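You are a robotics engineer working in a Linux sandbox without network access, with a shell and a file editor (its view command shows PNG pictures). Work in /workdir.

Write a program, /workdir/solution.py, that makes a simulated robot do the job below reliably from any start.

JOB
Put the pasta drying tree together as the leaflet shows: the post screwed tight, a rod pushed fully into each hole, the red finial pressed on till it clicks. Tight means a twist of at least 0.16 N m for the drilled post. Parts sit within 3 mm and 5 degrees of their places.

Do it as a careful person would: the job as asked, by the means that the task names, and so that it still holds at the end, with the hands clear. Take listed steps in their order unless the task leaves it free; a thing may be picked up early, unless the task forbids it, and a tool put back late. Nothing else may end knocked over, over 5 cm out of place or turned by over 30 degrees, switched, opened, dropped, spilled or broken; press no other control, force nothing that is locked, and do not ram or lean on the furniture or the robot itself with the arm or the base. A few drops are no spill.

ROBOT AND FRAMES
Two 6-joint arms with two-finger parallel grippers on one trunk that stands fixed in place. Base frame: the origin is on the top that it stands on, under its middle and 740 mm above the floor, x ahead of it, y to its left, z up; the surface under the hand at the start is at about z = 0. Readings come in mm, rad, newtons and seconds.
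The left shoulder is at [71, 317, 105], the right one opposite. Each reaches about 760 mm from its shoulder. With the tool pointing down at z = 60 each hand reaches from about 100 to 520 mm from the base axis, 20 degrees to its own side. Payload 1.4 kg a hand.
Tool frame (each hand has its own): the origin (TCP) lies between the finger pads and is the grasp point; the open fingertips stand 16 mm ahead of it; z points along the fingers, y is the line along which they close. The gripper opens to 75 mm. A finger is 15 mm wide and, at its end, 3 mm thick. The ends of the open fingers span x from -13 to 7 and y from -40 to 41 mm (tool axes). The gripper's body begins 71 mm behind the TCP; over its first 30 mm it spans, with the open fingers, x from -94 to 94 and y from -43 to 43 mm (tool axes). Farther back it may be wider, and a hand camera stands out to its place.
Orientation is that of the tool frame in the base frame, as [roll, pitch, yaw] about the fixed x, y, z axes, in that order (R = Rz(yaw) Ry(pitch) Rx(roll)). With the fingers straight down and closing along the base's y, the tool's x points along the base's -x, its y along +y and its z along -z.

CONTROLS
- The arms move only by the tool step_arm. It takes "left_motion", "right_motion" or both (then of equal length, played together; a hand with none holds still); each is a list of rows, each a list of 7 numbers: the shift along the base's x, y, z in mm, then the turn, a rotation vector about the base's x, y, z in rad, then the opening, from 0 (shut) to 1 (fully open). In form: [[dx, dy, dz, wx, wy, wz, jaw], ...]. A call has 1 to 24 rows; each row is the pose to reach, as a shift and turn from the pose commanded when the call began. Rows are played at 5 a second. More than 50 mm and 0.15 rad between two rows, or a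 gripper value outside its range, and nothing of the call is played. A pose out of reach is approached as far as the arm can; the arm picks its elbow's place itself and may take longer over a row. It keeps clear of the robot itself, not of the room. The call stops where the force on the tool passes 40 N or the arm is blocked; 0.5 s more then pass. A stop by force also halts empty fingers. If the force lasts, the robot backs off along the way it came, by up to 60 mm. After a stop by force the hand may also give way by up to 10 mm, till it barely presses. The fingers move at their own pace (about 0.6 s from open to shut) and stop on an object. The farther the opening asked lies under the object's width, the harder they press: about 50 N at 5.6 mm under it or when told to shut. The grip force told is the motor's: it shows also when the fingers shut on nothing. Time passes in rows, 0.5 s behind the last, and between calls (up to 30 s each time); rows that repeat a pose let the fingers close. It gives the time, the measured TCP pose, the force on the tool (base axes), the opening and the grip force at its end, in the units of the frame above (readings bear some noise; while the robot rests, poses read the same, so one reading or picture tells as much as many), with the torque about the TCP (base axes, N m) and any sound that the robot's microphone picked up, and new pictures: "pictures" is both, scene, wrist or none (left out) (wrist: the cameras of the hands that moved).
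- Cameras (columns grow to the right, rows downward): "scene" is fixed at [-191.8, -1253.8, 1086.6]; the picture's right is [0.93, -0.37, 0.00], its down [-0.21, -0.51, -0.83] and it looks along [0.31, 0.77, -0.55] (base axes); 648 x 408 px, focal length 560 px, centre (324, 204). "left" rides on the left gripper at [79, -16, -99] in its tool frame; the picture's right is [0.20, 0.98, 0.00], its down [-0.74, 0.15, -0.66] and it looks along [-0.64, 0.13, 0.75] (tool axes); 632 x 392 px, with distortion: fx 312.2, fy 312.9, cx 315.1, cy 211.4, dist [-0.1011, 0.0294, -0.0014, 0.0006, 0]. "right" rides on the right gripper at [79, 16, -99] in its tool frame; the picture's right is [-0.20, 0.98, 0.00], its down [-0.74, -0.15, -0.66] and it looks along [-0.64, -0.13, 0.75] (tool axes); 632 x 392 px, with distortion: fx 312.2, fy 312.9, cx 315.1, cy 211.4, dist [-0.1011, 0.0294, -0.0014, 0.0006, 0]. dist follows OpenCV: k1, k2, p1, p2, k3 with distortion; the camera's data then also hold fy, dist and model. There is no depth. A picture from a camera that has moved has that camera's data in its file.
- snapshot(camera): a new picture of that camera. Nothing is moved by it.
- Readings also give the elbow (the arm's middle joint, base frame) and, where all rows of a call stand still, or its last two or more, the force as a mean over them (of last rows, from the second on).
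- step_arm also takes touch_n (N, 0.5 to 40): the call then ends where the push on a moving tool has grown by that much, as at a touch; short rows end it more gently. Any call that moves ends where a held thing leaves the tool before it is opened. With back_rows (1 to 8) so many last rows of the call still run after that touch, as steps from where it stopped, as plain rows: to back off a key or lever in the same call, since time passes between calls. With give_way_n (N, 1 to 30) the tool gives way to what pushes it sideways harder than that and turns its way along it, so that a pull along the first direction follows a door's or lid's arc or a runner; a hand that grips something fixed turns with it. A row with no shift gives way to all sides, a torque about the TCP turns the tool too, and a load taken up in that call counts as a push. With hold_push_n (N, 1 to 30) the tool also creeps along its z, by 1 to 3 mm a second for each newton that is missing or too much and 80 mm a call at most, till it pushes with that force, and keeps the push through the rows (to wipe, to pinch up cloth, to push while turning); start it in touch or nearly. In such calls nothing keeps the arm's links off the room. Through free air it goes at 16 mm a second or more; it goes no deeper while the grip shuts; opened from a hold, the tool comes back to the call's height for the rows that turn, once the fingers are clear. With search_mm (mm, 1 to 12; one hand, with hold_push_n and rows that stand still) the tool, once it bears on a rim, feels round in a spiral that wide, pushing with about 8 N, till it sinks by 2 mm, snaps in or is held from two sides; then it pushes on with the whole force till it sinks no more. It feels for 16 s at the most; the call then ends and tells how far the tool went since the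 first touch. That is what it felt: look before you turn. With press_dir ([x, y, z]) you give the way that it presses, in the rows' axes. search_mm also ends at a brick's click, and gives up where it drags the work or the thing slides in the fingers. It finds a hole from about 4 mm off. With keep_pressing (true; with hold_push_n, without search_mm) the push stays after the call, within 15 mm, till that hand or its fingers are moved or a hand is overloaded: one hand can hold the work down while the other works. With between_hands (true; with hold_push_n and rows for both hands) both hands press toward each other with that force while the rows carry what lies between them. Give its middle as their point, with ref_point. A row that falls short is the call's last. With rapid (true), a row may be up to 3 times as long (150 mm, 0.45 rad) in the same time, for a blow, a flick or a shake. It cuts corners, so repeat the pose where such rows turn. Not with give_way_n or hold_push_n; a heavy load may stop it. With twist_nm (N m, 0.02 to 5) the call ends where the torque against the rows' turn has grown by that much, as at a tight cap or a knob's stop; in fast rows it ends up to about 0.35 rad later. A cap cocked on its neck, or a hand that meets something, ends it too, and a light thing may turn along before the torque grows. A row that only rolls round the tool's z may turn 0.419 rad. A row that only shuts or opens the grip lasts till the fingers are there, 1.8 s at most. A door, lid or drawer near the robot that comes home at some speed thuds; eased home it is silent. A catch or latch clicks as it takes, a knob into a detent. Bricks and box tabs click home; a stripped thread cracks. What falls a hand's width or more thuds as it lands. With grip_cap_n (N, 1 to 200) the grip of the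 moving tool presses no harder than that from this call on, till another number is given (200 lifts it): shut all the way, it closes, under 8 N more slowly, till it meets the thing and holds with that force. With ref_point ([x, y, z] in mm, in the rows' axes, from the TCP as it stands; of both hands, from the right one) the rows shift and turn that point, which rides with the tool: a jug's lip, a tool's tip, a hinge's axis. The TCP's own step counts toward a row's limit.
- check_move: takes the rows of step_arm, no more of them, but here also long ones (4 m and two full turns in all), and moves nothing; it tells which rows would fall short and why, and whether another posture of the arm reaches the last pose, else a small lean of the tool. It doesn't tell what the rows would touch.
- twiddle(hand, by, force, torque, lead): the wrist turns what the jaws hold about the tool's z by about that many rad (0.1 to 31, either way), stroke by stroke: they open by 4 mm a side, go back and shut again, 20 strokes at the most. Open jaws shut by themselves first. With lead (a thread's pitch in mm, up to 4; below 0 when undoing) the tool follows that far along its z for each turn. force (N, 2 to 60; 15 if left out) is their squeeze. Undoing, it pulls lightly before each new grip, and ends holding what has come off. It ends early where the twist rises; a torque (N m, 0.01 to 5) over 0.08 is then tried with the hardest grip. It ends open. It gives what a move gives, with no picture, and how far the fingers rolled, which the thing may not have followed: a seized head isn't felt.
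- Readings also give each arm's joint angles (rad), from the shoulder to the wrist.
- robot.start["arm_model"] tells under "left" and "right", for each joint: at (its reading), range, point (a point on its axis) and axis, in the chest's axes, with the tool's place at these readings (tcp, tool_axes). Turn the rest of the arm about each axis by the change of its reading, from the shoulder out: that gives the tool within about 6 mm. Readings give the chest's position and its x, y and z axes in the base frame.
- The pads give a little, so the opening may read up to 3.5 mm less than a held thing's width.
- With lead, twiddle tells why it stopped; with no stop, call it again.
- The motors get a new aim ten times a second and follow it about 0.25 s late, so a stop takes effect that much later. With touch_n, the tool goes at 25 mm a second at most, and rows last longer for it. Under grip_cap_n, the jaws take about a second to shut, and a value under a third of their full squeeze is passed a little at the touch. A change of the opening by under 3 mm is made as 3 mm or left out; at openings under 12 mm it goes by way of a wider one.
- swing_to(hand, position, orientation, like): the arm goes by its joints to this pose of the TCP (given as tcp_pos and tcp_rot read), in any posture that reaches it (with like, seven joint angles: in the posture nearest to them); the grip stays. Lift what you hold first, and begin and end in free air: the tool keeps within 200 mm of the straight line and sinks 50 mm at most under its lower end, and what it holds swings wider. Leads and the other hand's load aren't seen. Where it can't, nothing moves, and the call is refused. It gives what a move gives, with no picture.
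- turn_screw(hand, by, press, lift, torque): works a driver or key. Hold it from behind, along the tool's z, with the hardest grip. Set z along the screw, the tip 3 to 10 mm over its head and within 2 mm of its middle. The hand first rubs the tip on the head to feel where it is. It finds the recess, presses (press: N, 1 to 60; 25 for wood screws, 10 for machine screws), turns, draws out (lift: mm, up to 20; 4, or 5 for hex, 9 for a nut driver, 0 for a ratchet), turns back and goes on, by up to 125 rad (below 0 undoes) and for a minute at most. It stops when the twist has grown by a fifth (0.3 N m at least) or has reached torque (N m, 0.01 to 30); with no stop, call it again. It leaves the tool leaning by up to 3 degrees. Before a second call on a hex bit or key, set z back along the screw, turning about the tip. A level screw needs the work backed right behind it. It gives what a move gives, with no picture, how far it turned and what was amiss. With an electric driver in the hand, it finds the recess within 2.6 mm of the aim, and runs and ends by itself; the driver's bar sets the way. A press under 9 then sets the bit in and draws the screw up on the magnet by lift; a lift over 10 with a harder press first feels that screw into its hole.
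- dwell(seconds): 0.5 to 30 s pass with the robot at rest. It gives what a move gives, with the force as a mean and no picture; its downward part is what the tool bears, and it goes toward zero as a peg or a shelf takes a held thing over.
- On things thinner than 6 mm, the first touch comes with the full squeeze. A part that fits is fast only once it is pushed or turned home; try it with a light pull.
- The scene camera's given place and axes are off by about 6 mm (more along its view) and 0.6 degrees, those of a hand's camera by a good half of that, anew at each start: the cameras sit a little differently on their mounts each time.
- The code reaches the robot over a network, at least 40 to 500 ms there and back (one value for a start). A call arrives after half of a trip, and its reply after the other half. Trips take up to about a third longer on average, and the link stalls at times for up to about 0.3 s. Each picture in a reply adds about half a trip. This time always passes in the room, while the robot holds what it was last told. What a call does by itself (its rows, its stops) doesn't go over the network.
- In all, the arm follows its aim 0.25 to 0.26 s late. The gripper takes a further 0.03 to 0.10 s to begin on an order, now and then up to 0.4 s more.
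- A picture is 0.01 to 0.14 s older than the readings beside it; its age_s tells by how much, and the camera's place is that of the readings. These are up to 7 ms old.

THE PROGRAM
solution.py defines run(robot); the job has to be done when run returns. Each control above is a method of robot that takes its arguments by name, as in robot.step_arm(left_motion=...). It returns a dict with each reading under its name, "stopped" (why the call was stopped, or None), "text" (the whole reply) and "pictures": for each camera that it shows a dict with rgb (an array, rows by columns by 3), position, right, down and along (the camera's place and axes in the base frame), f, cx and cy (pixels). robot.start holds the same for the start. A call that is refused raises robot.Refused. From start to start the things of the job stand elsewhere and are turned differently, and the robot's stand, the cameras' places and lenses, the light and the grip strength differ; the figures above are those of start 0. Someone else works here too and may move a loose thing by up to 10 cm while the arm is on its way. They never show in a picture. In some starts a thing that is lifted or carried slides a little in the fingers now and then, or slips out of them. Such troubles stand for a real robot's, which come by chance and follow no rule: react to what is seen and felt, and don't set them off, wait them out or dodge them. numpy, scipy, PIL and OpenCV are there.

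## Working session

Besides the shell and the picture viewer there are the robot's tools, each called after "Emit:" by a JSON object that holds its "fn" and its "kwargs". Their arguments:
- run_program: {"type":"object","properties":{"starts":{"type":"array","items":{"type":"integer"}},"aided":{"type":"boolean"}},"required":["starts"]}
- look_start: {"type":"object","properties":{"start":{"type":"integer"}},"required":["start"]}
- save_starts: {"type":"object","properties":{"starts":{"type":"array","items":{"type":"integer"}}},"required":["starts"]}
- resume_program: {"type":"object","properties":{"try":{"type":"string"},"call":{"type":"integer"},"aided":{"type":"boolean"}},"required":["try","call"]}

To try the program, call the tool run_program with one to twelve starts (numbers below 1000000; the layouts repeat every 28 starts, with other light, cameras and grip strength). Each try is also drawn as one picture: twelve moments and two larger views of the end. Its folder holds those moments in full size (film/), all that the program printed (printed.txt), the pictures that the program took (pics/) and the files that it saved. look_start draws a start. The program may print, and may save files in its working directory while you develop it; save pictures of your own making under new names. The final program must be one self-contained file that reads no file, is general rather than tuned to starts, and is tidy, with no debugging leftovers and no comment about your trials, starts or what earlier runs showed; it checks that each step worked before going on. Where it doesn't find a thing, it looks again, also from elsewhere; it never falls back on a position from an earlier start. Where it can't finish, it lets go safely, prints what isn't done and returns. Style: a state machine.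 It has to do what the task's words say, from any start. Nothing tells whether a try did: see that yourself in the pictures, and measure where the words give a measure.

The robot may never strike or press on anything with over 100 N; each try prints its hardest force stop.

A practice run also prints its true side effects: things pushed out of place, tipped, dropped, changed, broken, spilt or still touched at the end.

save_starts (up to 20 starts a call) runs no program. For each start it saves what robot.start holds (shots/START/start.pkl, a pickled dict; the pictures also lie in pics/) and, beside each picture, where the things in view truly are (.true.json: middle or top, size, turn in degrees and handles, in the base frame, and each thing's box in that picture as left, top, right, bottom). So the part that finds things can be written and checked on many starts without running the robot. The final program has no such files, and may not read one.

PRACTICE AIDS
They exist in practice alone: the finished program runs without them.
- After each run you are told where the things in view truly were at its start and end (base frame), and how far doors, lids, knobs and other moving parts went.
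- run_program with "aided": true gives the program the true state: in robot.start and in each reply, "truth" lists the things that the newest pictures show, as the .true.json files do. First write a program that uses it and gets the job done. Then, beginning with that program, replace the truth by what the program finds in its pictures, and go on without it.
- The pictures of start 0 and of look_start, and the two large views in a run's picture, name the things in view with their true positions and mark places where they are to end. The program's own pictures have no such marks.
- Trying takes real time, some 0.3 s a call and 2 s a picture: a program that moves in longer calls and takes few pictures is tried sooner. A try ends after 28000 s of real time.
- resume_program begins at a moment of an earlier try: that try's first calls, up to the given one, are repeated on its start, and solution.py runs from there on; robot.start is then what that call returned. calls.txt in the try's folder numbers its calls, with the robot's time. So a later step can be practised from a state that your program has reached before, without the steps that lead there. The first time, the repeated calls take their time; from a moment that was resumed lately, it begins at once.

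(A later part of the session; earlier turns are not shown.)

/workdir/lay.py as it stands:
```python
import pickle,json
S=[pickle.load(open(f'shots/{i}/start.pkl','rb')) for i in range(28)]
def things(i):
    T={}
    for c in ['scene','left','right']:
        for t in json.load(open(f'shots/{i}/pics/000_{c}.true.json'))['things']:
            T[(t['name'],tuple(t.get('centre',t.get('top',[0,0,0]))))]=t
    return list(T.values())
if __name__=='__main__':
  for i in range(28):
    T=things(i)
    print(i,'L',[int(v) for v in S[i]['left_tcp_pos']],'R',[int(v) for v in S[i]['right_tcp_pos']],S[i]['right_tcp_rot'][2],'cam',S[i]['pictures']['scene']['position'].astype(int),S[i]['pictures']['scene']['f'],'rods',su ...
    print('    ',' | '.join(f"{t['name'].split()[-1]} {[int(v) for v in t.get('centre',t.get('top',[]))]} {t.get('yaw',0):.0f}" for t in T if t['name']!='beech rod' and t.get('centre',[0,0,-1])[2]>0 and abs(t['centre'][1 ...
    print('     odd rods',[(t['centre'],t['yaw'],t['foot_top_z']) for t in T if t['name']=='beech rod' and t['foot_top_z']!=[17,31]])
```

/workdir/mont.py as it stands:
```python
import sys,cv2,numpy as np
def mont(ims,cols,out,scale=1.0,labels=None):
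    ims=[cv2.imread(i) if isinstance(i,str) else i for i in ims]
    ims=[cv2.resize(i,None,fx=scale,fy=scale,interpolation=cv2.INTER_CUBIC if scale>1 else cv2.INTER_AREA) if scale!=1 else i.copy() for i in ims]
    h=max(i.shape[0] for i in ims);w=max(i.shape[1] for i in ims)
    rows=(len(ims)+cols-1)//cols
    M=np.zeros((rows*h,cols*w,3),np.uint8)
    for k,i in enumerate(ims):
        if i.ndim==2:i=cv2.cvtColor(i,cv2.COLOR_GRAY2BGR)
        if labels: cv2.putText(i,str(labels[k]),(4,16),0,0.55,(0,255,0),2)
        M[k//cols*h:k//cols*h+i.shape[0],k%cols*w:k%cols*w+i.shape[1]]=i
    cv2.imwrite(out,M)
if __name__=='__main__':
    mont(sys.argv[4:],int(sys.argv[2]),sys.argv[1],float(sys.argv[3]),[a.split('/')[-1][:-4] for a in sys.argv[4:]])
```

```bash
cd /workdir && cat src/e_vision.py
```

```text
# ----------------------------------------------------------------- the parts
# Each part has its own axes, with z along it. The origin is the middle of the foot's top face,
# the post's threaded end, the middle of a rod and the middle of the finial's ball.

FOOT_RADIUS, FOOT_HEIGHT, FOOT_BEVEL, WASHER_RADIUS, STUD_LENGTH = 85.0, 24.0, 5.0, 17.0, 16.0
POST_RADIUS, POST_LENGTH, POST_BEVEL, PEG_LENGTH = 21.0, 275.0, 2.0, 12.0
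HOLES, HOLE_RADIUS, FIRST_HOLE, HOLE_RISE, HOLE_STEP, HOLE_TILT = 9, 6.9, 112.0, 18.0, 40 * DEG, 10 * DEG
HOLE_DEPTH = 20.0
ROD_RADIUS, ROD_LENGTH = 6.0, 170.0
BALL_RADIUS = 18.0


def hole_mouth(k):
    return POST_RADIUS * level(k * HOLE_STEP) + EZ * (FIRST_HOLE + k * HOLE_RISE)


def hole_axis(k):
    return level(k * HOLE_STEP) * np.cos(HOLE_TILT) + EZ * np.sin(HOLE_TILT)


def seated_rod(k, proud=0.0):
    return pose(frame_along(hole_axis(k)), hole_mouth(k) + hole_axis(k) * (ROD_LENGTH / 2 - HOLE_DEPTH + proud))


def rod_ends(T):
    return apply(T, [-EZ * ROD_LENGTH / 2, EZ * ROD_LENGTH / 2])


# An outline is an array (n, 3, 3) of points, each with its tangent and its direction out of the material.

def ring(count):
    a = (np.arange(count) + 0.5) * 2 * np.pi / count
    return np.c_[np.cos(a), np.sin(a), np.zeros(count)]


def side_outline(eye, radius, z0, z1, count):
    swing = np.arccos(min(1.0, radius / max(norm(eye[:2]), 1e-6)))
    sides = [level(heading(eye) + s * swing) for s in (-1, 1)]
    return np.array([[radius * out + z * EZ, EZ, out] for out in sides for z in np.linspace(z0, z1, count)])


def rim_outline(eye, radius, z, up, count):
    out = ring(count)
    points = radius * out + z * EZ
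    on_edge = (((eye - points) * out).sum(1) > 0) != ((eye[2] - z) * up > 0)
    return np.stack([points, np.cross(EZ, out), out + up * EZ], 1)[on_edge]


def bevel_outline(eye, radius, z, bevel, count):
    out = ring(count)
    upper, lower = (radius - bevel) * out + z * EZ, radius * out + (z - bevel) * EZ
    slope_seen = ((eye - lower) * (out + EZ)).sum(1) > 0
    edges = [(upper, slope_seen != (eye[2] > z)), (lower, slope_seen != (((eye - lower) * out).sum(1) > 0))]
    return np.vstack([np.stack([points, np.cross(EZ, out), out + EZ], 1)[on_edge] for points, on_edge in edges])


def moved_outline(T, outline):
    return outline @ T[:3, :3].T + np.outer([1, 0, 0], T[:3, 3])


def rod_outline(eye):
    half = ROD_LENGTH / 2
    return np.vstack([side_outline(eye, ROD_RADIUS, 4 - half, half - 4, 28)] +
                     [rim_outline(eye, ROD_RADIUS - 0.6, s * (half - 0.3), s, 12) for s in (-1, 1)])


def foot_outline(eye):
    out = ring(32)
    washer = np.stack([WASHER_RADIUS * out, np.cross(EZ, out), -out], 1)[out @ unit(eye * [1, 1, 0]) > -0.9]
    return np.vstack([washer, bevel_outline(eye, FOOT_RADIUS, 0, FOOT_BEVEL, 60)])


def hole_outline(eye, k):
    out = level(k * HOLE_STEP)
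    across, circle = np.cross(EZ, out), ring(16)
    aside = HOLE_RADIUS * circle[:, :1]
    radial = np.sqrt(POST_RADIUS ** 2 - aside ** 2)
    rise = HOLE_RADIUS * circle[:, 1:2] / np.cos(HOLE_TILT) + (radial - POST_RADIUS) * np.tan(HOLE_TILT)
    points = radial * out + aside * across + (hole_mouth(k)[2] + rise) * EZ
    facing = (unit(eye - points) * points * [1, 1, 0]).sum(1) > 0.4 * POST_RADIUS
    return np.stack([points, np.roll(points, 1, 0) - np.roll(points, -1, 0), hole_mouth(k) - points], 1)[facing]


def post_outline(eye):
    return np.vstack([side_outline(eye, POST_RADIUS, 5, POST_LENGTH - 5, 40), rim_outline(eye, POST_RADIUS - 0.4, 0.4, -1, 24),
                      bevel_outline(eye, POST_RADIUS, POST_LENGTH, POST_BEVEL, 24)] +
                     [hole_outline(eye, k) for k in range(HOLES)])


# ---------------------------------------------------- fitting parts to edges

def tint(colour):
    """Log ratios of green to red and blue to green, which shading changes little."""
    return np.diff(np.log(colour + 8), axis=-1)


def common_shift(score, steps, normal, span):
    """The offsets that one shift of the whole outline gives, where the most edges lie under it."""
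    wide = ndimage.uniform_filter1d(ndimage.maximum_filter1d(np.minimum(score, 0.3), 3 + 2 * int(span / 8), 1), 3, 1)
    axis = np.arange(-np.floor(span), span + 0.01)
    shifts = np.stack(np.meshgrid(axis, axis), -1).reshape(-1, 2)
    shifts = shifts[norm(shifts, axis=1) <= span]
    offsets = shifts @ normal.T
    index = np.clip(np.round(2 * (offsets - steps[0])).astype(int), 0, len(steps) - 1)
    total = wide[np.arange(len(normal)), index].sum(1) * (1 - 0.15 * (shifts ** 2).sum(1) / span ** 2)
    return offsets[total.argmax()]


def edge_offsets(view, outline, reach, bright):
    """Looks across an outline for the true edge.

    Returns the points seen, their normals in the picture, the offsets in pixels and how distinct each edge is."""
    points = outline[:, 0]
    uv = view.project(points)
    normal = unit(view.project(points + 0.1 * unit(outline[:, 1])) - uv)[:, ::-1] * [1, -1]
    normal *= np.sign(((view.project(points + 0.1 * unit(outline[:, 2])) - uv) * normal).sum(1))[:, None]
    seen = view.sees(uv) & view.sees(uv + 3 * normal) & view.sees(uv - 3 * normal) & ~view.blocked(points)
    points, uv, normal = points[seen], uv[seen], normal[seen]
    if len(points) < 6:
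        return points[:0], normal[:0], np.zeros(0), np.zeros(0)
    scale = view.f[0] / np.maximum((points - view.eye) @ view.camera[:3, 2], 30)
    span = np.clip(reach * scale, 1.5, 36)[:, None]
    steps = np.arange(-np.ceil(span.max()) - 3, np.ceil(span.max()) + 3.1, 0.5)
    line = uv[:, None] + steps[:, None] * normal[:, None]
    profile = sum(view.sample(line + s * (normal[:, None, ::-1] * [1, -1])) for s in (-1, 0, 1)) / 3
    inside = np.median(tint(view.sample(uv - normal * np.maximum(2.5, 4 * scale)[:, None])), 0)
    alike = np.exp(-((tint(profile) - inside) ** 2).sum(-1) / (2 * (0.1 + 0.2 * abs(inside[0])) ** 2))
    light = np.log(profile[..., :2].sum(-1) + 30)
    inner, outer = slice(0, -10), slice(10, None)
    jump = norm(profile[:, 3:-7] - profile[:, 7:-3], axis=-1) / np.sqrt(profile.mean((1, 2))[:, None] + 20) / 10
    fitting = 0.1 + 0.1 * alike[:, inner] + np.maximum(alike[:, inner] - alike[:, outer], 0)
    fitting += bright * np.clip(light[:, inner] - light[:, outer], 0, 0.5) * (0.5 + 0.5 * alike[:, inner])
    steps, row = steps[5:-5], np.arange(len(points))
    sharp = np.maximum(jump - 0.7 * ndimage.median_filter(jump, (1, 21), mode="nearest"), 0) if len(steps) > 21 else jump
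    score = np.sqrt(sharp) * fitting * view.sees(line[:, outer]) * view.sees(line[:, inner])
    centre = 0.0
    if np.median(span) > 5:
        centre, span = common_shift(score, steps, normal, np.median(span))[:, None], 1.5 + span / 4
    score = score * np.exp(-0.5 * ((steps - centre) / span) ** 2) * (abs(steps - centre) <= span)
    best = score.argmax(1)
    distinct = np.clip(score[row, best] / 0.15, 0, 1)
    near = np.clip(best[:, None] + np.arange(-2, 3), 1, len(steps) - 2)
    best = near[row, jump[row[:, None], near].argmax(1)]
    a, b, c = (jump[row, best + i] for i in (-1, 0, 1))
    return points, normal, steps[best] + 0.5 * np.clip((c - a) / np.maximum(2 * (2 * b - a - c), 1e-6), -1, 1), distinct


class Body:
    """Something whose pose is to be fitted: a part with an outline, or a hand with views.

    spread is how far off T may be, or how far it may have slipped on its carrier: shifts and turns about
    a point, in its own axes. After the fit, share and count tell how many of its edge points agree."""

    def __init__(self, T, spread, outline=None, about=(0, 0, 0), bright=0.0, views=(), carrier=None):
        self.T, self.spread, self.about = T, np.asarray(spread, float), np.asarray(about, float)
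        self.outline, self.bright, self.views = outline, bright, [copy.copy(view) for view in views]
        self.moved_by = [self] + (carrier.moved_by if carrier else [])
        self.share, self.count, self.cov = 0.0, 0, None

    def motion(self, points):
        """How points that ride on it move with each of its six freedoms: an array (n, 6, 3)."""
        axes = np.broadcast_to(self.T[:3, :3].T, (len(points), 3, 3))
        return np.concatenate([axes, np.cross(axes, (points - apply(self.T, self.about))[:, None])], 1)


def relative_motion(bodies, part, base, points):
    return np.concatenate([((b in part.moved_by) - (b in base.moved_by)) * b.motion(points) for b in bodies], 1)


def fit_together(bodies, reaches):
    """Moves the bodies until their outlines lie on the edges in the views; returns the covariance."""
    prior = np.diag(np.concatenate([b.spread for b in bodies]) ** -2)
    x, H = np.zeros(len(prior)), prior
    for reach in reaches:
        found = []
        for (i, part), base in itertools.product(enumerate(bodies), bodies):
            for view in base.views if part.outline else ():
                outline = moved_outline(part.T, part.outline(apply(inv(part.T), view.eye)))
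                points, normal, offset, distinct = edge_offsets(view, outline, reach, part.bright)
                slope = ((view.project(points[:, None] + 0.05 * np.eye(3)) - view.project(points)[:, None]) *
                         normal[:, None]).sum(-1) / 0.05
                rows = np.einsum("nij,nj->ni", relative_motion(bodies, part, base, points), slope)
                scale = norm(slope, axis=1)
                found.append(np.c_[offset, distinct, scale, np.hypot(0.6, view.doubt * scale), np.full(len(rows), i), rows])
        if not sum(map(len, found)):
            break
        found = np.vstack(found)
        (offset, weight, scale, noise, owner), J = found[:, :5].T, found[:, 5:]
        dx = np.zeros(len(x))
        for wide in (reach, reach / 2, reach / 4, reach / 8, 0, 0):
            miss = (offset - J @ dx) / np.hypot(noise, wide * scale)
            w = weight / noise ** 2 / (1 + (miss / 1.5) ** 2) ** 2 / 4
            H = J.T @ (w[:, None] * J) + prior
            dx = np.linalg.solve(H, J.T @ (w * offset) - prior @ x)
        x += dx
        moves = {b: b.T @ shifted(turned(np.eye(4), rot(d[3:]), b.about), d[:3]) @ inv(b.T)
                 for b, d in zip(bodies, dx.reshape(-1, 6))}
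        for i, body in enumerate(bodies):
            agree = ((abs(miss) < 2) & (weight > 0.3))[owner == i]
            body.count, body.share = int(agree.sum()), agree.sum() / max(len(agree), 1)
            for mover in body.moved_by:
                body.T = moves[mover] @ body.T
                for view in body.views:
                    view.place(moves[mover] @ view.camera)
    cov = np.linalg.inv(H)
    for i, body in enumerate(bodies):
        body.cov = cov[6 * i:6 * i + 6, 6 * i:6 * i + 6]
    return cov


def fit(views, outline, T, spread, reaches=(6, 4, 2, 1.5), bright=0.0, about=(0, 0, 0)):
    """Fits one part to views whose places are trusted."""
    part = Body(T, spread, outline, about, bright)
    fit_together([part, Body(np.eye(4), np.full(6, 1e-6), views=views)], reaches)
    return part


def loose(view):
    """A view as a body, free to move as far as an arm's pose can be wrong."""
    body = Body(view.camera, [2, 2, 2, 0.008, 0.008, 0.008], views=[view])
    body.views[0].doubt = 0.15
    return body


# ------------------------------------------------- finding parts on the table

def ramp(x, a, b):
    return np.clip((x - a) / (b - a), 0, 1)


def stained(colour):
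    """How much a colour looks like the orange wood of the foot and the post."""
    t = tint(colour)
    return ramp(t[..., 0], -0.33, -0.45) * ramp(t[..., 1] - 0.15 * t[..., 0], 0.0, -0.08)


def red(colour):
    t = tint(colour)
    return ramp(t[..., 0], -0.45, -0.7) * ramp(t[..., 1] - 0.7 * t[..., 0], 0.14, 0.26)


def vote(views, points, measure, least=1.0):
    """The mean of a measure of colour over the views that see each point."""
    total, count = np.zeros(points.shape[:-1]), np.zeros(points.shape[:-1])
    for view in views:
        uv = view.project(points)
        seen = view.sees(uv)
        total += seen * measure(view.sample(uv))
        count += seen
    return total / np.maximum(count, least)


def table_grid(step, z, middle=(420, 0), half=(400, 860)):
    x, y = np.meshgrid(*(m + np.arange(-h, h + 0.1, step) for m, h in zip(middle, half)), indexing="ij")
    return np.stack([x, y, np.full(x.shape, float(z))], -1)


def disc(radius):
    a = np.arange(-int(radius), int(radius) + 1)
    mask = (np.hypot(a, a[:, None]) <= radius).astype(float)
    return mask / mask.sum()


def peaks(score, size, floor, most):
    found = np.argwhere((score == ndimage.maximum_filter(score, size)) & (score > floor))
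    return [tuple(i) for i in sorted(found, key=lambda i: -score[tuple(i)])[:most]]


def find_foot(views):
    grid = table_grid(5, FOOT_HEIGHT)
    wood = vote(views, grid, stained, min(2, len(views)))
    score = 2 * cv2.filter2D(wood, -1, disc(17)) - 1.3 * cv2.filter2D(wood, -1, disc(24))
    fits = [fit(views, foot_outline, pose(p=grid[i]), [20, 20, 6, 0.015, 0.015, 1e-4], (16, 10, 5, 3, 2))
            for i in peaks(score, 21, 0.25, 4)]
    return max((f for f in fits if f.share > 0.45 and f.count > 25), key=lambda f: f.count * f.share, default=None)


def hole_contrast(views, T, turns, holes=range(HOLES)):
    """For each turn of the post about its axis, how well dark spots lie where its holes would be."""
    around = np.add.outer(turns, np.array(holes) * HOLE_STEP)[..., None] + np.array([0, 0.15, -0.15, 0, 0, 0, 0])
    z = (FIRST_HOLE + np.array(holes) * HOLE_RISE)[:, None] + np.array([0, 0, 0, 3, -3, 12, -12])
    out = np.stack([np.cos(around), np.sin(around), 0 * around], -1)
    points = apply(T, POST_RADIUS * out + z[..., None] * EZ)
    total = np.zeros(len(turns))
    for view in views:
        uv = view.project(points)
        light = np.log(view.sample(uv)[..., 0] + 8)
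        facing = ramp((unit(view.eye - points[:, :, 0]) * (out[:, :, 0] @ T[:3, :3].T)).sum(-1), 0.3, 0.6)
        dark = np.clip(light[..., 5:].min(-1) - light[..., :5].mean(-1), 0, 0.8) - 0.15
        total += (dark * facing * view.sees(uv).all(-1) * ~view.blocked(points[:, :, 0])).sum(1)
    return total


def with_holes(views, T, holes=range(HOLES)):
    turns = np.arange(0, 360, 3) * DEG
    contrast = hole_contrast(views, T, turns, holes)
    return contrast.max(), T @ pose(rot(EZ * turns[contrast.argmax()]))


def bar(length, width, a):
    r = np.arange(-34, 35)
    along, across = r[:, None] * np.cos(a) + r * np.sin(a), r * np.cos(a) - r[:, None] * np.sin(a)
    mask = ramp(abs(along), length / 2 + 0.5, length / 2 - 0.5) * ramp(abs(across), width / 2 + 0.5, width / 2 - 0.5)
    return mask / mask.sum()


def find_lying_post(views):
    grid, turns = table_grid(5, 30), np.arange(0, 180, 4) * DEG
    wood = vote(views, grid, stained, min(2, len(views)))
    score = np.array([cv2.filter2D(wood, -1, 1.6 * (bar(55, 8, a) - bar(61, 20, a))) for a in turns])
    middle, fits = EZ * POST_LENGTH / 2, []
    for i in peaks(score.max(0), 21, 0.2, 4):
        T = pose(frame_along(level(turns[score[(slice(None), *i)].argmax()])), grid[i]) @ pose(p=-middle)
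        spread = [15, 15, 20, 0.08, 0.08, 0.2]
        rough = fit(views, lambda eye: side_outline(eye, POST_RADIUS, 25, POST_LENGTH - 25, 30), T, spread, (14, 8, 4), about=middle)
        if rough.share > 0.3:
            ways = [rough.T @ turned(pose(p=EZ * slide), rot(EX * flip), middle)
                    for flip in (0, np.pi) for slide in range(-24, 25, 4)]
            contrast, T = max((with_holes(views, way) for way in ways), key=lambda found: found[0])
            if contrast > 0.6:
                fits.append(fit(views, post_outline, T, spread, (4, 3, 2), about=middle))
    return max((f for f in fits if f.share > 0.4 and f.count > 30), key=lambda f: f.count * f.share, default=None)


def paleness(colour):
    light = np.log(colour + 15)
    return light[..., 1] + 0.3 * (light[..., 0] - light[..., 2])


def rod_streaks(view):
    """Pale streaks of a rod's size in one view, as pairs of ends at a middling height."""
    step, height = 2.5, 18.0
    reach = min(400.0, 2.2 * (view.eye[2] - height))
    grid = table_grid(step, height, view.eye[:2], (reach, reach))
    uv = view.project(grid)
    seen = view.sees(uv) & (norm(grid[..., :2] - view.eye[:2], axis=-1) < reach)
    flat = np.dstack([cv2.GaussianBlur(paleness(view.sample(uv)), (0, 0), 0.7), seen]).astype(np.float32)
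    size, turns, scores = flat.shape[0], np.arange(0, 180, 4), []
    for a in turns:
        M = cv2.getRotationMatrix2D(((size - 1) / 2, (size - 1) / 2), float(-a), 1)
        pale, known = cv2.split(cv2.warpAffine(flat, M, (size, size)))
        flanks = [np.minimum(np.roll(pale, 4 * s, 1), np.roll(pale, 6 * s, 1)) for s in (-1, 1)]
        ridge = np.clip(pale - np.maximum(*flanks), -0.1, 0.3) * known * np.roll(known, 6, 1) * np.roll(known, -6, 1)
        scores.append(cv2.warpAffine(cv2.blur(ridge, (3, 56)), M, (size, size), flags=cv2.WARP_INVERSE_MAP | cv2.INTER_LINEAR))
    scores = np.array(scores)
    best = scores.max(0)
    return [(best[i], grid[i] + np.outer([-60, 60], level(turns[scores[(slice(None), *i)].argmax()] * DEG)))
            for i in peaks(best, 11, 0.07, 14)]


def rod_contrast(views, points, way):
    """How much paler than both its flanks a rod through these points would be, and the views that tell."""
    total, count = np.zeros(points.shape[:-1]), np.zeros(points.shape[:-1])
    for view in views:
        aside = unit(np.cross(way, view.eye - points))
        uv = view.project(points + np.multiply.outer([-9.5, -2.5, 2.5, 9.5], aside))
        pale, seen = paleness(view.sample(uv)), view.sees(uv).all(0)
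        total += seen * np.clip(pale[1:3].mean(0) - np.maximum(pale[0], pale[3]), -0.1, 0.3)
        count += seen
    return total, count


def nearest_views(views, points, most):
    scores = [v.sees(v.project(points)).mean() * unit(v.eye - points.mean(0))[2] ** 2 / norm(v.eye - points.mean(0))
              for v in views]
    return [views[i] for i in np.argsort(scores)[::-1][:most] if scores[i] > 0]


def rod_from_streak(view, ends, views):
    views = nearest_views(views, np.linspace(*ends, 7), 8)
    heights = np.array([(a, b) for a in range(2, 45, 3) for b in range(2, 45, 3) if abs(a - b) < 28], float)
    options = view.eye + (ends - view.eye) * ((heights - view.eye[2]) / (ends[:, 2] - view.eye[2]))[..., None]
    ways = unit(options[:, 1] - options[:, 0])
    total, _ = rod_contrast(views, np.linspace(options[:, 0], options[:, 1], 14), ways)
    best = (total.sum(0) - 0.002 * (abs(heights - 18).sum(1) + abs(heights[:, 0] - heights[:, 1]))).argmax()
    T = pose(frame_along(ways[best]), options[best].mean(0))
    spread = [8, 8, 15, 0.1, 0.1, 1e-4]
    rough = fit(views, lambda eye: side_outline(eye, ROD_RADIUS, -60, 60, 16), T, spread, (5, 3), 1.0)
    if rough.share < 0.3:
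        return None
    slides = np.arange(-200, 201, 2.5)
    total, count = rod_contrast(views, apply(rough.T, np.outer(slides, EZ)), rough.T[:3, 2])
    gain = ndimage.uniform_filter1d((total - 0.07 * count) / np.maximum(count, 1), 68, mode="constant")
    found = fit(views, rod_outline, rough.T @ pose(p=EZ * slides[gain.argmax()]), spread, (5, 3, 2), 1.0)
    axis = np.linspace(*rod_ends(found.T), 20)
    green, blue = (np.median(vote(views, axis, lambda c, i=i: tint(c)[..., i])) for i in (0, 1))
    beech = -0.42 < green < 0.05 and -0.65 < blue < -0.06
    return found if beech and gain.max() > 0.02 and found.share > 0.5 and found.count > 25 and -6 < axis[:, 2].min() < 45 else None


def same_rod(A, B):
    return np.median(norm(apply(inv(A), np.linspace(*rod_ends(B), 9))[:, :2], axis=1)) < 9 and abs(apply(inv(A), B[:3, 3])[2]) < 150


def find_rods(views, most=40):
    streaks = sorted(((score, i, ends) for i, v in enumerate(views) for score, ends in rod_streaks(v)), key=lambda s: -s[0])
    found = []
    for _, i, ends in streaks:
        line = np.linspace(ends.mean(0), ends.mean(0) + unit(views[i].eye - ends.mean(0)) * 90, 30) - \
            unit(views[i].eye - ends.mean(0)) * 35
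        if found and capsule_gaps(line, [capsule(*rod_ends(f.T), 0) for f in found]).min() < 9:
            continue
        rod = rod_from_streak(views[i], ends, views)
        if rod is not None:
            twins = [f for f in found if same_rod(f.T, rod.T)]
            found = [f for f in found if f not in twins] + [max(twins + [rod], key=lambda f: f.count * f.share)]
        most -= 1
        if not most:
            break
    return found


def ball_outline(eye):
    distance = max(norm(eye), BALL_RADIUS + 1)
    out = ring(36) @ frame_along(eye).T
    points = BALL_RADIUS * (out * np.sqrt(1 - (BALL_RADIUS / distance) ** 2) + unit(eye) * BALL_RADIUS / distance)
    return np.stack([points, np.cross(eye, out), out], 1)


def find_ball(views):
    """The finial as a red ball that lies on the table or on a board."""
    guesses = []
    for view in views:
        mask = cv2.morphologyEx((red(cv2.blur(view.colour, (3, 3))) > 0.5).astype(np.uint8), cv2.MORPH_OPEN, np.ones((3, 3)))
        for blob in cv2.findContours(mask, cv2.RETR_EXTERNAL, cv2.CHAIN_APPROX_NONE)[0]:
            if len(blob) > 20:
                middle = view.on_plane(np.array(cv2.minEnclosingCircle(blob)[0]), 22)
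                size = norm(np.cross(view.rays(blob[:, 0]), middle - view.eye), axis=1)
                if 13 < size.max() < 28 and norm(middle[:2]) < 1100:
                    guesses.append((size.std() + norm(middle - view.eye) / 100, middle))
    fits, tried = [], []
    for _, middle in sorted(guesses, key=lambda g: g[0]):
        if len(tried) < 12 and all(norm(middle - other) > 10 for other in tried):
            tried.append(middle)
            near = nearest_views(views, middle + 18 * ring(6), 8)
            ball = fit(near, ball_outline, pose(p=middle), [20, 20, 8, 1e-4, 1e-4, 1e-4], (10, 6, 3, 2))
            centre = ball.T[:3, 3]
            rings = [(v, centre + np.multiply.outer([10, 27], ring(16) @ frame_along(v.eye - centre).T)) for v in near]
            counts = sum(v.sees(v.project(p)).sum(1) for v, p in rings) + np.full(2, 1e-6)
            within, beyond = sum(vote([v], p, red).sum(1) for v, p in rings) / counts
            if within - beyond > 0.55 and ball.share > 0.45 and ball.count > 14 and 5 < centre[2] < 60:
                fits.append(ball)
    return max(fits, key=lambda f: f.count * f.share, default=None)


def upright(views):
    """The direction that the room's upright edges share, which is close to the arms' own z."""
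    planes, lengths = [], []
    for view in views:
        lines = cv2.createLineSegmentDetector().detect(cv2.cvtColor(view.rgb, cv2.COLOR_RGB2GRAY))[0]
        lines = np.zeros((0, 2, 2)) if lines is None else lines.reshape(-1, 2, 2).astype(float)
        lines = lines[(norm(lines[:, 0] - lines[:, 1], axis=1) > 30) & view.sees(lines).all(1)]
        if len(lines):
            rays = view.rays(lines)
            planes.append(unit(np.cross(rays[:, 0], rays[:, 1])))
            lengths.append(norm(lines[:, 0] - lines[:, 1], axis=1))
    lean = np.zeros(2)
    if planes:
        planes, lengths = np.vstack(planes), np.concatenate(lengths)
        for tolerance in (0.02, 0.012, 0.008, 0.005, 0.004, 0.004):
            w = np.minimum(lengths / 80, 1) ** 2 / (1 + (planes @ np.r_[lean, 1] / tolerance) ** 2) ** 2
            lean = -np.linalg.solve(planes[:, :2].T @ (w[:, None] * planes[:, :2]) + 0.3 * np.eye(2),
                                    planes[:, :2].T @ (w * planes[:, 2]))
    return unit(np.r_[lean, 1])
```

```bash
cd /workdir && cat src/f_world.py src/g_hands.py
```

```text
# ------------------------------------------------------------- planning moves

LOW_THINGS = 45.0
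JOINT_COST = np.array([2.0, 2, 1.5, 1.3, 1.3, 1.2])


def post_capsules(T):
    return [capsule(*apply(T, [EZ * 10, EZ * (POST_LENGTH - 6)]), POST_RADIUS + 1)]


def rod_capsules(T):
    return [capsule(*rod_ends(T), ROD_RADIUS)]


def clutter_spheres(points, heights):
    """Spheres round the clusters of spots that stand higher than the parts on the table."""
    points = points[(heights > LOW_THINGS) & (norm(points[:, :2], axis=1) < 1000)]
    points = points[(cdist(points, points) < 35).sum(1) > 2]
    kept = points[np.unique(np.round(points / 35), axis=0, return_index=True)[1]]
    return np.c_[kept, np.full(len(kept), 28.0)]


class World:
    """The table and what stands on it, for keeping the arms clear of them and of each other."""

    def __init__(self, rig):
        self.rig, self.arms = rig, rig.arms
        self.up, self.base = EZ, np.zeros(3)
        self.things = {}
        self.clutter = np.zeros((0, 4))
        self.random = np.random.default_rng(0)

    def height(self, points):
        return (points - self.base) @ self.up

    def body(self, hand, q=None, width=None):
        arm = self.arms[hand]
        centres, radii = arm_spheres(hand, arm.q if q is None else q, arm.width if width is None else width, arm.held)
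        return np.c_[centres[0], radii]

    def gaps(self, hand, qs, width=None, held=None, other=None, touch=(), floor=LOW_THINGS, things=None):
        """The least clearance of each posture. The fingers and their load may meet the things named in touch."""
        arm = self.arms[hand]
        centres, radii = arm_spheres(hand, qs, arm.width if width is None else width, arm.held if held is None else held)
        gaps = self.height(centres) - floor
        if "table" in touch:
            gaps[:, FIRST_FINGER_BALL:] = 1e3
        for name, capsules in (self.things if things is None else things).items():
            part = slice(FIRST_FINGER_BALL if name in touch else None)
            gaps[:, part] = np.minimum(gaps[:, part], capsule_gaps(centres[:, part], capsules))
        gaps = np.minimum(gaps, capsule_gaps(centres, FIXTURES[:2]))
        tool = centres[:, FIRST_TOOL_BALL:]
        own = norm(tool[:, :, None] - centres[:, None, :FOREARM_MIDDLE], axis=-1) - radii[:FOREARM_MIDDLE]
        gaps[:, FIRST_TOOL_BALL:] = np.min([gaps[:, FIRST_TOOL_BALL:], capsule_gaps(tool, FIXTURES[2:]), own.min(-1)], 0)
        balls = np.vstack([self.clutter, self.body(OTHER[hand]) if other is None else other])
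        if len(balls):
            gaps = np.minimum(gaps, (cdist(centres.reshape(-1, 3), balls[:, :3]) - balls[:, 3]).min(1).reshape(gaps.shape))
        return (gaps - radii).min(1)

    def route(self, hand, goal, margin=18.0, **allow):
        """A path of joint angles that keeps clear, by way of random postures if need be."""
        start = self.arms[hand].q
        ends = np.array([start, goal])
        tight = np.minimum(self.gaps(hand, ends, **allow) - 3, margin)

        def dense(a, b):
            return np.linspace(a, b, int(abs((b - a) * JOINT_COST).max() / 0.07) + 2)

        def free(qs):
            away = abs((qs[:, None] - ends) * JOINT_COST).max(2)
            return self.gaps(hand, qs, **allow) > np.minimum((tight + 25 * away).min(1), margin)

        seeds = np.vstack([ends, np.c_[ends[:, :1], [HOME[1:]] * 2], ends - [0, 0.35, 0.3, 0, 0, 0]])
        for count in (0, 40, 150, 400):
            mix = self.random.dirichlet(np.full(6, 0.3), count) @ seeds
            mix += self.random.normal(0, 1, (count, 6)) * self.random.uniform(0.05, 0.2 + count / 1000, (count, 1))
            mix = np.clip(mix, Q_LOW + [0.2, 0.3, 0.3, 0.15, 0.3, 0.15], Q_HIGH - [0.2, 0.3, 0.2, 0.15, 0.3, 0.15])
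            mix = mix[[self.reach(hand, fk(hand, q), like=q) is not None for q in mix]]
            nodes = np.vstack([ends, mix[free(mix)]]) if len(mix) else ends
            steps = abs((nodes[:, None] - nodes) * JOINT_COST)
            cost, cleared = steps.max(2) + 0.2 * steps.sum(2) + 0.1, set()
            for _ in range(count + 1):
                before = dijkstra(cost, indices=0, return_predecessors=True)[1]
                if before[1] < 0:
                    break
                legs = [(before[1], 1)]
                while legs[0][0]:
                    legs.insert(0, (before[legs[0][0]], legs[0][0]))
                for a, b in legs:
                    if (a, b) not in cleared and not free(dense(nodes[a], nodes[b])).all():
                        cost[a, b] = cost[b, a] = 0
                        break
                    cleared.add((a, b))
                else:
                    return np.vstack([dense(nodes[a], nodes[b])[1:] for a, b in legs])
        raise Trouble(f"no clear way for the {hand} arm")

    def reach(self, hand, T, spare=0.06, like=None):
        """Joint angles for a tool pose, with something to spare to every limit; else None."""
        q = ik(hand, T)
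        if q is None or abs(q[4]) > 1.41 - spare or q[2] < -1.1 + 2 * spare:
            return None
        if min(slack(q), slack(q - self.arms[hand].model.offset)) < spare:
            return None
        if norm((apply(T, [-44, 0, -166.3]) - ARM_BASE[hand])[:2]) < 70:
            return None
        return q if like is None or abs(q - like).max() < 0.5 else None

    def straight(self, hand, A, B, about=(0, 0, 0), spare=0.02):
        """Joint angles that carry a point of the tool straight from pose A to pose B; None if out of reach."""
        turn, a, b = rotvec(B[:3, :3] @ A[:3, :3].T), apply(A, about), apply(B, about)
        path = []
        for t in np.linspace(0, 1, int(max(norm(b - a) / 12, norm(turn) / 0.06)) + 2)[1:]:
            q = self.reach(hand, shifted(turned(A, rot(t * turn), a), t * (b - a)), spare, path[-1] if path else None)
            if q is None:
                return None
            path.append(q)

    def above(self, hand, T, height):
        """A pose higher up, with the tool tipped forward as far as the wrist needs there."""
        T = shifted(T, self.up * height)
        forward = np.cross(level(heading(T[:3, 3] - ARM_BASE[hand])), EZ)
        options = (turned(T, rot(forward * a), T[:3, 3]) for a in np.arange(0, 0.8, 0.04))
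        return next((option for option in options if self.reach(hand, option) is not None), T)

    def screens(self, hand):
        """Spheres that may stand between a hand's camera and the work: the other arm."""
        arm = self.arms[OTHER[hand]]
        centres, radii = arm_spheres(arm.hand, arm.q, arm.width)
        return np.c_[centres[0], radii]

    def viewpoint(self, hand, points, distance, dislike, touch=()):
        """A clear posture from which the camera sees the points; dislike rates the direction from them to it."""
        arm, middle = self.arms[hand], np.mean(points, 0)
        others = [c for name, capsules in self.things.items() if name not in touch for c in capsules]
        screens, options = self.screens(hand), []
        for attempt in range(6000):
            out = unit(self.random.normal(size=3))
            cost = dislike(out)
            if cost > 0.5 + attempt / 1500:
                continue
            far = self.random.uniform(0.9, 1.15 + attempt / 5000)
            axes = frame_along(-out) @ rot(EZ * self.random.uniform(0, 2 * np.pi)) @ rot([-0.2, 0, 0] + self.random.normal(0, 0.1, 3))
            camera = pose(axes, middle + out * distance * far)
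            seen = apply(inv(camera), points)
            flat = seen[:, :2] / seen[:, 2:]
            if abs(flat[:, 0]).max() > 0.85 or flat[:, 1].min() < -0.62 or flat[:, 1].max() > 0.15:
                continue
            q = self.reach(hand, camera @ inv(arm.model.mount), 0.1)
            if q is None:
                continue
            sight = np.linspace(points, camera[:3, 3], 16)[1:]
            hidden = (cdist(sight.reshape(-1, 3), screens[:, :3]) < screens[:, 3]).any(1).reshape(sight.shape[:2])
            hidden = (hidden | (capsule_gaps(sight, others) < 0)).any(0).mean()
            options.append((cost + 2 * far + 5 * hidden + 0.25 * abs((q - arm.q) * JOINT_COST).max(), q))
            if len(options) % 40 == 0 and (self.gaps(hand, np.array([q for _, q in options])) > 18).sum() > 12:
                break
        options.sort(key=lambda option: option[0])
        return next((q for _, q in options if self.gaps(hand, q)[0] > 18), None)


# ------------------------------------------------------- what the hands can do

ASIDE = {h: np.array([0.8 * SIDE[h], -0.6, 0.2, 1.2, 0, 0]) for h in HANDS}


def crosswise(point, axis, toward, pitch=0.0):
    """A tool pose across a cylinder, tipped by pitch along its axis; the camera is on the axis' other side."""
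    z = unit(toward - axis * (toward @ axis))
    return pose(np.column_stack([-axis, np.cross(axis, z), z]) @ rot(-EY * pitch), point)


def elevation(out):
    return np.arcsin(out[2])


class Hands:
    """Planned moves, looks and grasps."""

    def __init__(self, robot):
        self.rig = Rig(robot)
        self.arms, self.world = self.rig.arms, World(self.rig)

    def run_along(self, hand, path, pace=1.0, jaw=None, **options):
        if path is None:
            raise Trouble(f"the {hand} arm can't reach")
        why = self.rig.follow(hand, path, pace, jaw, **options)
        if why:
            raise Trouble(f"the {hand} arm stopped: {why}")

    def go(self, hand, q, jaw=None, pace=1.0, **allow):
        self.run_along(hand, None if q is None else self.world.route(hand, q, **allow), pace, jaw)

    def stand_aside(self, hand):
        self.go(hand, ASIDE[hand])

    def slide(self, hand, T, pace=0.4, about=(0, 0, 0), jaw=None, **options):
        self.run_along(hand, self.world.straight(hand, self.arms[hand].pose, T, about, 0.0), pace, jaw, **options)

    def look(self, hand):
        view = self.rig.look(hand)
        view.screens = self.world.screens(hand)
        return view

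    def look_at(self, hand, points, distance, dislike, touch=()):
        self.go(hand, self.world.viewpoint(hand, points, distance, dislike, touch))
        return self.look(hand)

    def carry(self, hand, spheres=(), weight=0.0):
        """Notes what a hand holds, as spheres in the tool's axes."""
        arm = self.arms[hand]
        arm.held, arm.weight = np.reshape(spheres, (-1, 4)), weight
        arm.weight_at = arm.held[:, :3].mean(0) if len(arm.held) else np.zeros(3)
```

```bash
cd /workdir && cat dev/guard.py dev/rec.py dev/mock.py dev/off.py && cat o v && cat lay.py mont.py
```

```text
def _guard(seconds):
    import os, signal, sys, threading, traceback
    def late(*a):
        raise KeyboardInterrupt('watchdog')
    try:
        signal.signal(signal.SIGALRM, late); signal.alarm(int(seconds))
    except Exception as e:
        print('no alarm', e)
    def kill():
        print('WATCHDOG kill')
        for f in sys._current_frames().values(): print(''.join(traceback.format_stack(f)))
        sys.stdout.flush(); os._exit(1)
    t = threading.Timer(seconds + 60, kill); t.daemon = True; t.start()

import pickle, time, traceback, io, base64, zlib
class Rec:
    def __init__(s, robot):
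        s._r = robot; s.Refused = robot.Refused; s.start = robot.start; s.log = []; s.note('start', {}, robot.start); s.t0 = time.time(); s.first = 0
    def note(s, name, a, r):
        r = dict(r); r['pictures'] = {c: {k: v for k, v in p.items() if k != 'rgb'} for c, p in r.get('pictures', {}).items()}
        s.log.append((name, a, r))
    def __getattr__(s, name):
        def f(**a):
            if len(s.log) > 5000: raise KeyboardInterrupt('too many calls')
            r = getattr(s._r, name)(**a); s.note(name, a, r); return r
        return f
    def save(s): pickle.dump(s.log, open('log.pkl', 'wb'))
def extra(r): return [l for l in r['text'].split('\n') if not l.startswith(('left_', 'right_', 'chest', 'time')) and 'allow a turn' not in l]
np.set_printoptions(precision=1, suppress=True, linewidth=170)
def freeze(obj):
    class P(pickle.Pickler):
        def persistent_id(s, o):
            if isinstance(o, Rec): return 'robot'
            if isinstance(o, dict) and 'pictures' in o and 'text' in o: return 'reply'
            if isinstance(o, type) and globals().get(o.__name__) is o and o.__module__ == Rec.__module__: return o.__name__
    b = io.BytesIO(); P(b, 4).dump(obj); return zlib.compress(b.getvalue(), 1)
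def thaw(data, robot=None):
    class U(pickle.Unpickler):
        def persistent_load(s, k): return robot if k == 'robot' else (robot and robot.start) if k == 'reply' else globals()[k]
    o = U(io.BytesIO(zlib.decompress(data))).load()
    if hasattr(o, 'rig'): o.rig.robot = robot
    return o
def keep(name, obj): open(name + '.frz', 'wb').write(freeze(obj))
def mark(job, name):
    r = job.rig.robot; keep('cp_%d_%s' % (r.first + len(r.log) - 1, name), job); say('MARK', r.first + len(r.log) - 1, name)
def say(*a):
    with open('out.txt', 'a') as f: print(*[round(float(x), 2) if isinstance(x, (float, np.floating)) else x for x in a], file=f)
def true(job, *names, camera='scene'):
    r = job.rig.robot.snapshot(camera=camera) if camera else job.rig.robot.log[-1][2]
    return [(t['name'][-4:], t['centre'], t.get('yaw'), t.get('tilt')) for t in r.get('truth', []) if any(n in t['name'] for n in names) and 'board' not in t['name']]
def feel(J,h,tag=''):
    a=J.arms[h];r=J.rig.robot.dwell(seconds=1.0);J.rig.take(r)
    tau=jacobian(h,a.motors).T@np.r_[np.array(r[h+'_force'])/1000,r[h+'_ft_torque']]
    say(tag,'lag',((a.aim-a.motors)*1000).round(),'tau/K',(-tau/STIFFNESS*1000).round(),'F',r[h+'_force'],'p',a.pose[:3,3],extra(r))

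def resync(J):
    """Rebuilds the commands by wiggling in free air."""
    for h,a in J.arms.items():
        if h in J.rig.touching: continue
        J.rig.touching.add(h);c=a.aim.copy();Q=[]
        for s in (1,-1,1,-1):
            J.rig.play({h:paced(h,np.array([a.aim,c+s*np.array([.02,.03,-.03,.04,.04,.04]),c]),0.3)},rest=2);Q.append(a.motors)
        a.command=fk(h,np.mean(Q,0));J.rig.touching.discard(h);J.rig.take(J.rig.reply)
def near_true(J,name,p,camera=None):
    T=true(J,name,camera=camera);return min(T,key=lambda t:norm(np.array(t[1])-p)) if T else None
exec(open('/workdir/dev/off.py').read())
class Mock:
    """Replays a log as long as the calls match it, then acts as an ideal arm."""
    Refused=RuntimeError
    def __init__(s,L,n):s.L=L;s.i=0;s.n=n;s.start=L[0][2];s.last=s.start if n>0 else [r for k,_,r in L[:len(L) if n==0 else 1-n] if k=='step_arm'][-1];s.pic={};s.cmd={}
    def snapshot(s,camera):
        s.i+=1
        if s.i<=s.n:s.pic[camera]=s.L[s.i][2]
        return s.pic.get(camera) or next((r for _,_,r in s.L[::-1] if 'rgb' in r['pictures'].get(camera,{})),None) or OTHERLOG[0][2]
    def dwell(s,**a):return s.last
    def step_arm(s,**a):
        s.i+=1
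        if s.i<=s.n:s.last=s.L[s.i][2];return s.last
        r=dict(s.last)
        for h in HANDS:
            if h+'_motion' in a:
                M=np.array(a[h+'_motion']);assert len(M)<=24;D=np.diff(np.vstack([np.zeros(7),M]),axis=0);assert norm(D[:,:3],axis=1).max()<50,D
                C=s.cmd.get(h,pose_read(h,r));q=joints_read(h,r);k=SIDE[h]
                for m in M:s.cmd[h]=pose(rot(m[3:6])@C[:3,:3],C[:3,3]+m[:3]);c=ik(h,s.cmd[h]);q=np.clip(q,c-STICTION,c+STICTION)
                T=fk(h,q)
                r[h+'_tcp_pos']=T[:3,3];r[h+'_tcp_rot']=Rotation.from_matrix(T[:3,:3]).as_euler('xyz');r[h+'_grip_width']=M[-1,6]*75
                r[h+'_joint angles']=[-k*q[0],q[1],0,q[2]+np.pi/2,q[3],k*q[4]+np.pi/2,-k*q[5]]
        s.last=r;return r
if __name__=='__main__':
    OTHERLOG=load_log('007_start3')
    L=load_log(sys.argv[1]);os.makedirs('/tmp/mock',exist_ok=True);os.system('rm -f /tmp/mock/*');src=open('/workdir/solution.py').read();os.chdir('/tmp/mock')
    exec(compile(src,'/workdir/solution.py','exec'));run(Mock(L,int(sys.argv[2])));os.system('cat out.txt')
import sys,glob,pickle,time,os
sys.path.insert(0,'/workdir')
exec(compile(''.join(open(f).read() for f in sorted(glob.glob('/workdir/src/[a-z]_*.py'))),'/workdir/dev/all.py','exec'))
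open('/workdir/dev/all.py','w').write(''.join(open(f).read() for f in sorted(glob.glob('/workdir/src/[a-z]_*.py'))))
from mont import mont
np.set_printoptions(precision=1,suppress=True,linewidth=170)
def load_log(run,rgb=True):
    L=pickle.load(open(f'/workdir/runs/{run}/log.pkl','rb'))
    for c in('left','right','scene') if rgb else ():
        P=[r['pictures'][c] for _,_,r in L if c in r['pictures']];F=sorted(glob.glob(f'/workdir/runs/{run}/pics/*_{c}.png'),key=lambda f:int(os.path.basename(f).split('_')[0]))
        if len(P)!=len(F):print('pics mismatch',c,len(P),len(F))
        for p,f in zip(P[::-1],F[::-1]):p['rgb']=cv2.imread(f)[...,::-1]
    return L
class Replay:
    Refused=RuntimeError
    def __init__(s,L):s.L=L;s.i=0;s.start=L[0][2]
    def __getattr__(s,k):
        def f(**a):
            s.i+=1;assert s.L[s.i][0]==k,(s.i,k,s.L[s.i][0]);return s.L[s.i][2]
        return f
def truth(L,upto=None):
    T={}
    for _,_,r in L[:upto]:
        for t in r.get('truth',[]):T[(t['name'],tuple(t.get('centre',[0])))]=t
    return list(T.values())
def show(v,pts=(),scale=1,crop=None,flip=True):
    im=cv2.resize(v.rgb[...,::-1],None,fx=scale,fy=scale,interpolation=cv2.INTER_CUBIC)
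    for P,col in zip(pts,[(0,255,0),(255,0,255),(255,255,0),(0,255,255),(255,0,0)]*20):
        P=np.asarray(P);U=v.project(P) if P.shape[-1]==3 else P
        for u in U.reshape(-1,2):cv2.circle(im,tuple(np.round(((u+.5)*scale-.5)*16).astype(int)),12,col,-1,cv2.LINE_AA,4)
    if crop is not None:
        c,w=crop;u=(v.project(c)*scale).astype(int);im=cv2.getRectSubPix(im,(w,w),(float(u[0]),float(u[1])))
    return np.ascontiguousarray(im[::-1,::-1]) if flip else im
def surveyed(run):
    f=f'/workdir/dev/cache_{run}.pkl';L=load_log(run)
    rig=Rig(Replay(L));shots=survey(rig);views=[s[3] for s in shots]
    if not os.path.exists(f):
        D=calibrate({h:a.model for h,a in rig.arms.items()},shots)[1];pickle.dump(([v.camera for v in views],D),open(f,'wb'))
    C,D=pickle.load(open(f,'rb'))
    for v,c in zip(views,C):v.place(c)
    return L,views,D
def align(A,B):
    A,B=np.array(A),np.array(B);R=Rotation.align_vectors(B-B.mean(0),A-A.mean(0))[0].as_matrix();return pose(R,B.mean(0)-R@A.mean(0))
exec(open('/workdir/dev/rec.py').read())
def kept(run,name):return thaw(open(glob.glob(f'/workdir/runs/{run}/*{name}.frz')[0],'rb').read())
def trace(run,h,a,b,cmd=None):
    L=load_log(run,False);C=pose_read(h,L[0][2]) if cmd is None else cmd
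    for i,(n,A,r) in enumerate(L[:b+1]):
        if n!='step_arm':continue
        if h+'_motion' in A:m=np.array(A[h+'_motion'][-1]);C=pose(rot(m[3:6])@C[:3,:3],C[:3,3]+m[:3])
        if i>=a:
            q=joints_read(h,r);tau=jacobian(h,q).T@np.r_[np.array(r[h+'_force'])/1000,r[h+'_ft_torque']]
            print(i,len(A.get(h+'_motion',[])),'q',(q*1000).round().astype(int),'lag',((ik(h,C)-q)*1000).round().astype(int),'tau/K',(-tau/STIFFNESS*1000).round().astype(int),r[h+'_grip_width'],extra(r))
def refine_dims(sets,outline,names,about=(0,0,0),bright=0.,spread=[2,2,2,.01,.01,.02],rounds=4):
    G=globals();items=[[v,T] for V,T in sets for v in V]
    for it in range(rounds):
        H=np.diag([1/(0.1 if 'STEP' in n or 'TILT' in n else 3.)**2 for n in names]);g=np.zeros(len(names));res=[]
        for v,T0 in items:
            v.doubt=0;f=fit([v],outline,T0,spread,(3,1.5,1),bright,about);T=f.T
            if f.count<20:continue
            P=lambda:moved_outline(T,outline(apply(inv(T),v.eye)));O=P();pts,nrm,off,w=edge_offsets(v,O,1.5,bright);i=cdist(pts,O[:,0]).argmin(1)
            cols=[]
            for n in names:
                G[n]+=1e-5;cols.append(((v.project(P()[i,0])-v.project(pts))*nrm).sum(1)/1e-5);G[n]-=1e-5
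            s=((v.project(pts[:,None]+.05*T[:3,:3].T)-v.project(pts)[:,None])*nrm[:,None]).sum(-1)/.05;B=np.c_[s,np.cross(apply(inv(T),pts)-about,s)];A=np.array(cols).T
            w=w/(1+(off/.7)**2)**2/.5**2;Hb=np.linalg.inv(B.T@(w[:,None]*B)+np.diag(np.array(spread)**-2.));C=A.T@(w[:,None]*B)
            H+=A.T@(w[:,None]*A)-C@Hb@C.T;g+=A.T@(w*off)-C@Hb@(B.T@(w*off))*0;res+=list(abs(off))
        d=np.linalg.solve(H,g)
        for n,x in zip(names,d):G[n]+=0.7*x
    print('res',np.median(res),{n:(round(G[n]/(DEG if 'STEP' in n or 'TILT' in n else 1),2).item(),round(s,3).item()) for n,s in zip(names,np.sqrt(np.diag(np.linalg.inv(H))))})
#!/bin/bash
cd /workdir; n=${1:-$(ls runs | tail -1 | cut -d_ -f1)}
for r in runs/${n}*; do echo "== $r"; cat $r/printed.txt $r/out.txt 2>/dev/null | sed 's/\. / /g; s/\.0\b//g; s/  */ /g; s/np.float64//g' | tr -d "',"; done; datecat: v: Is a directory
```

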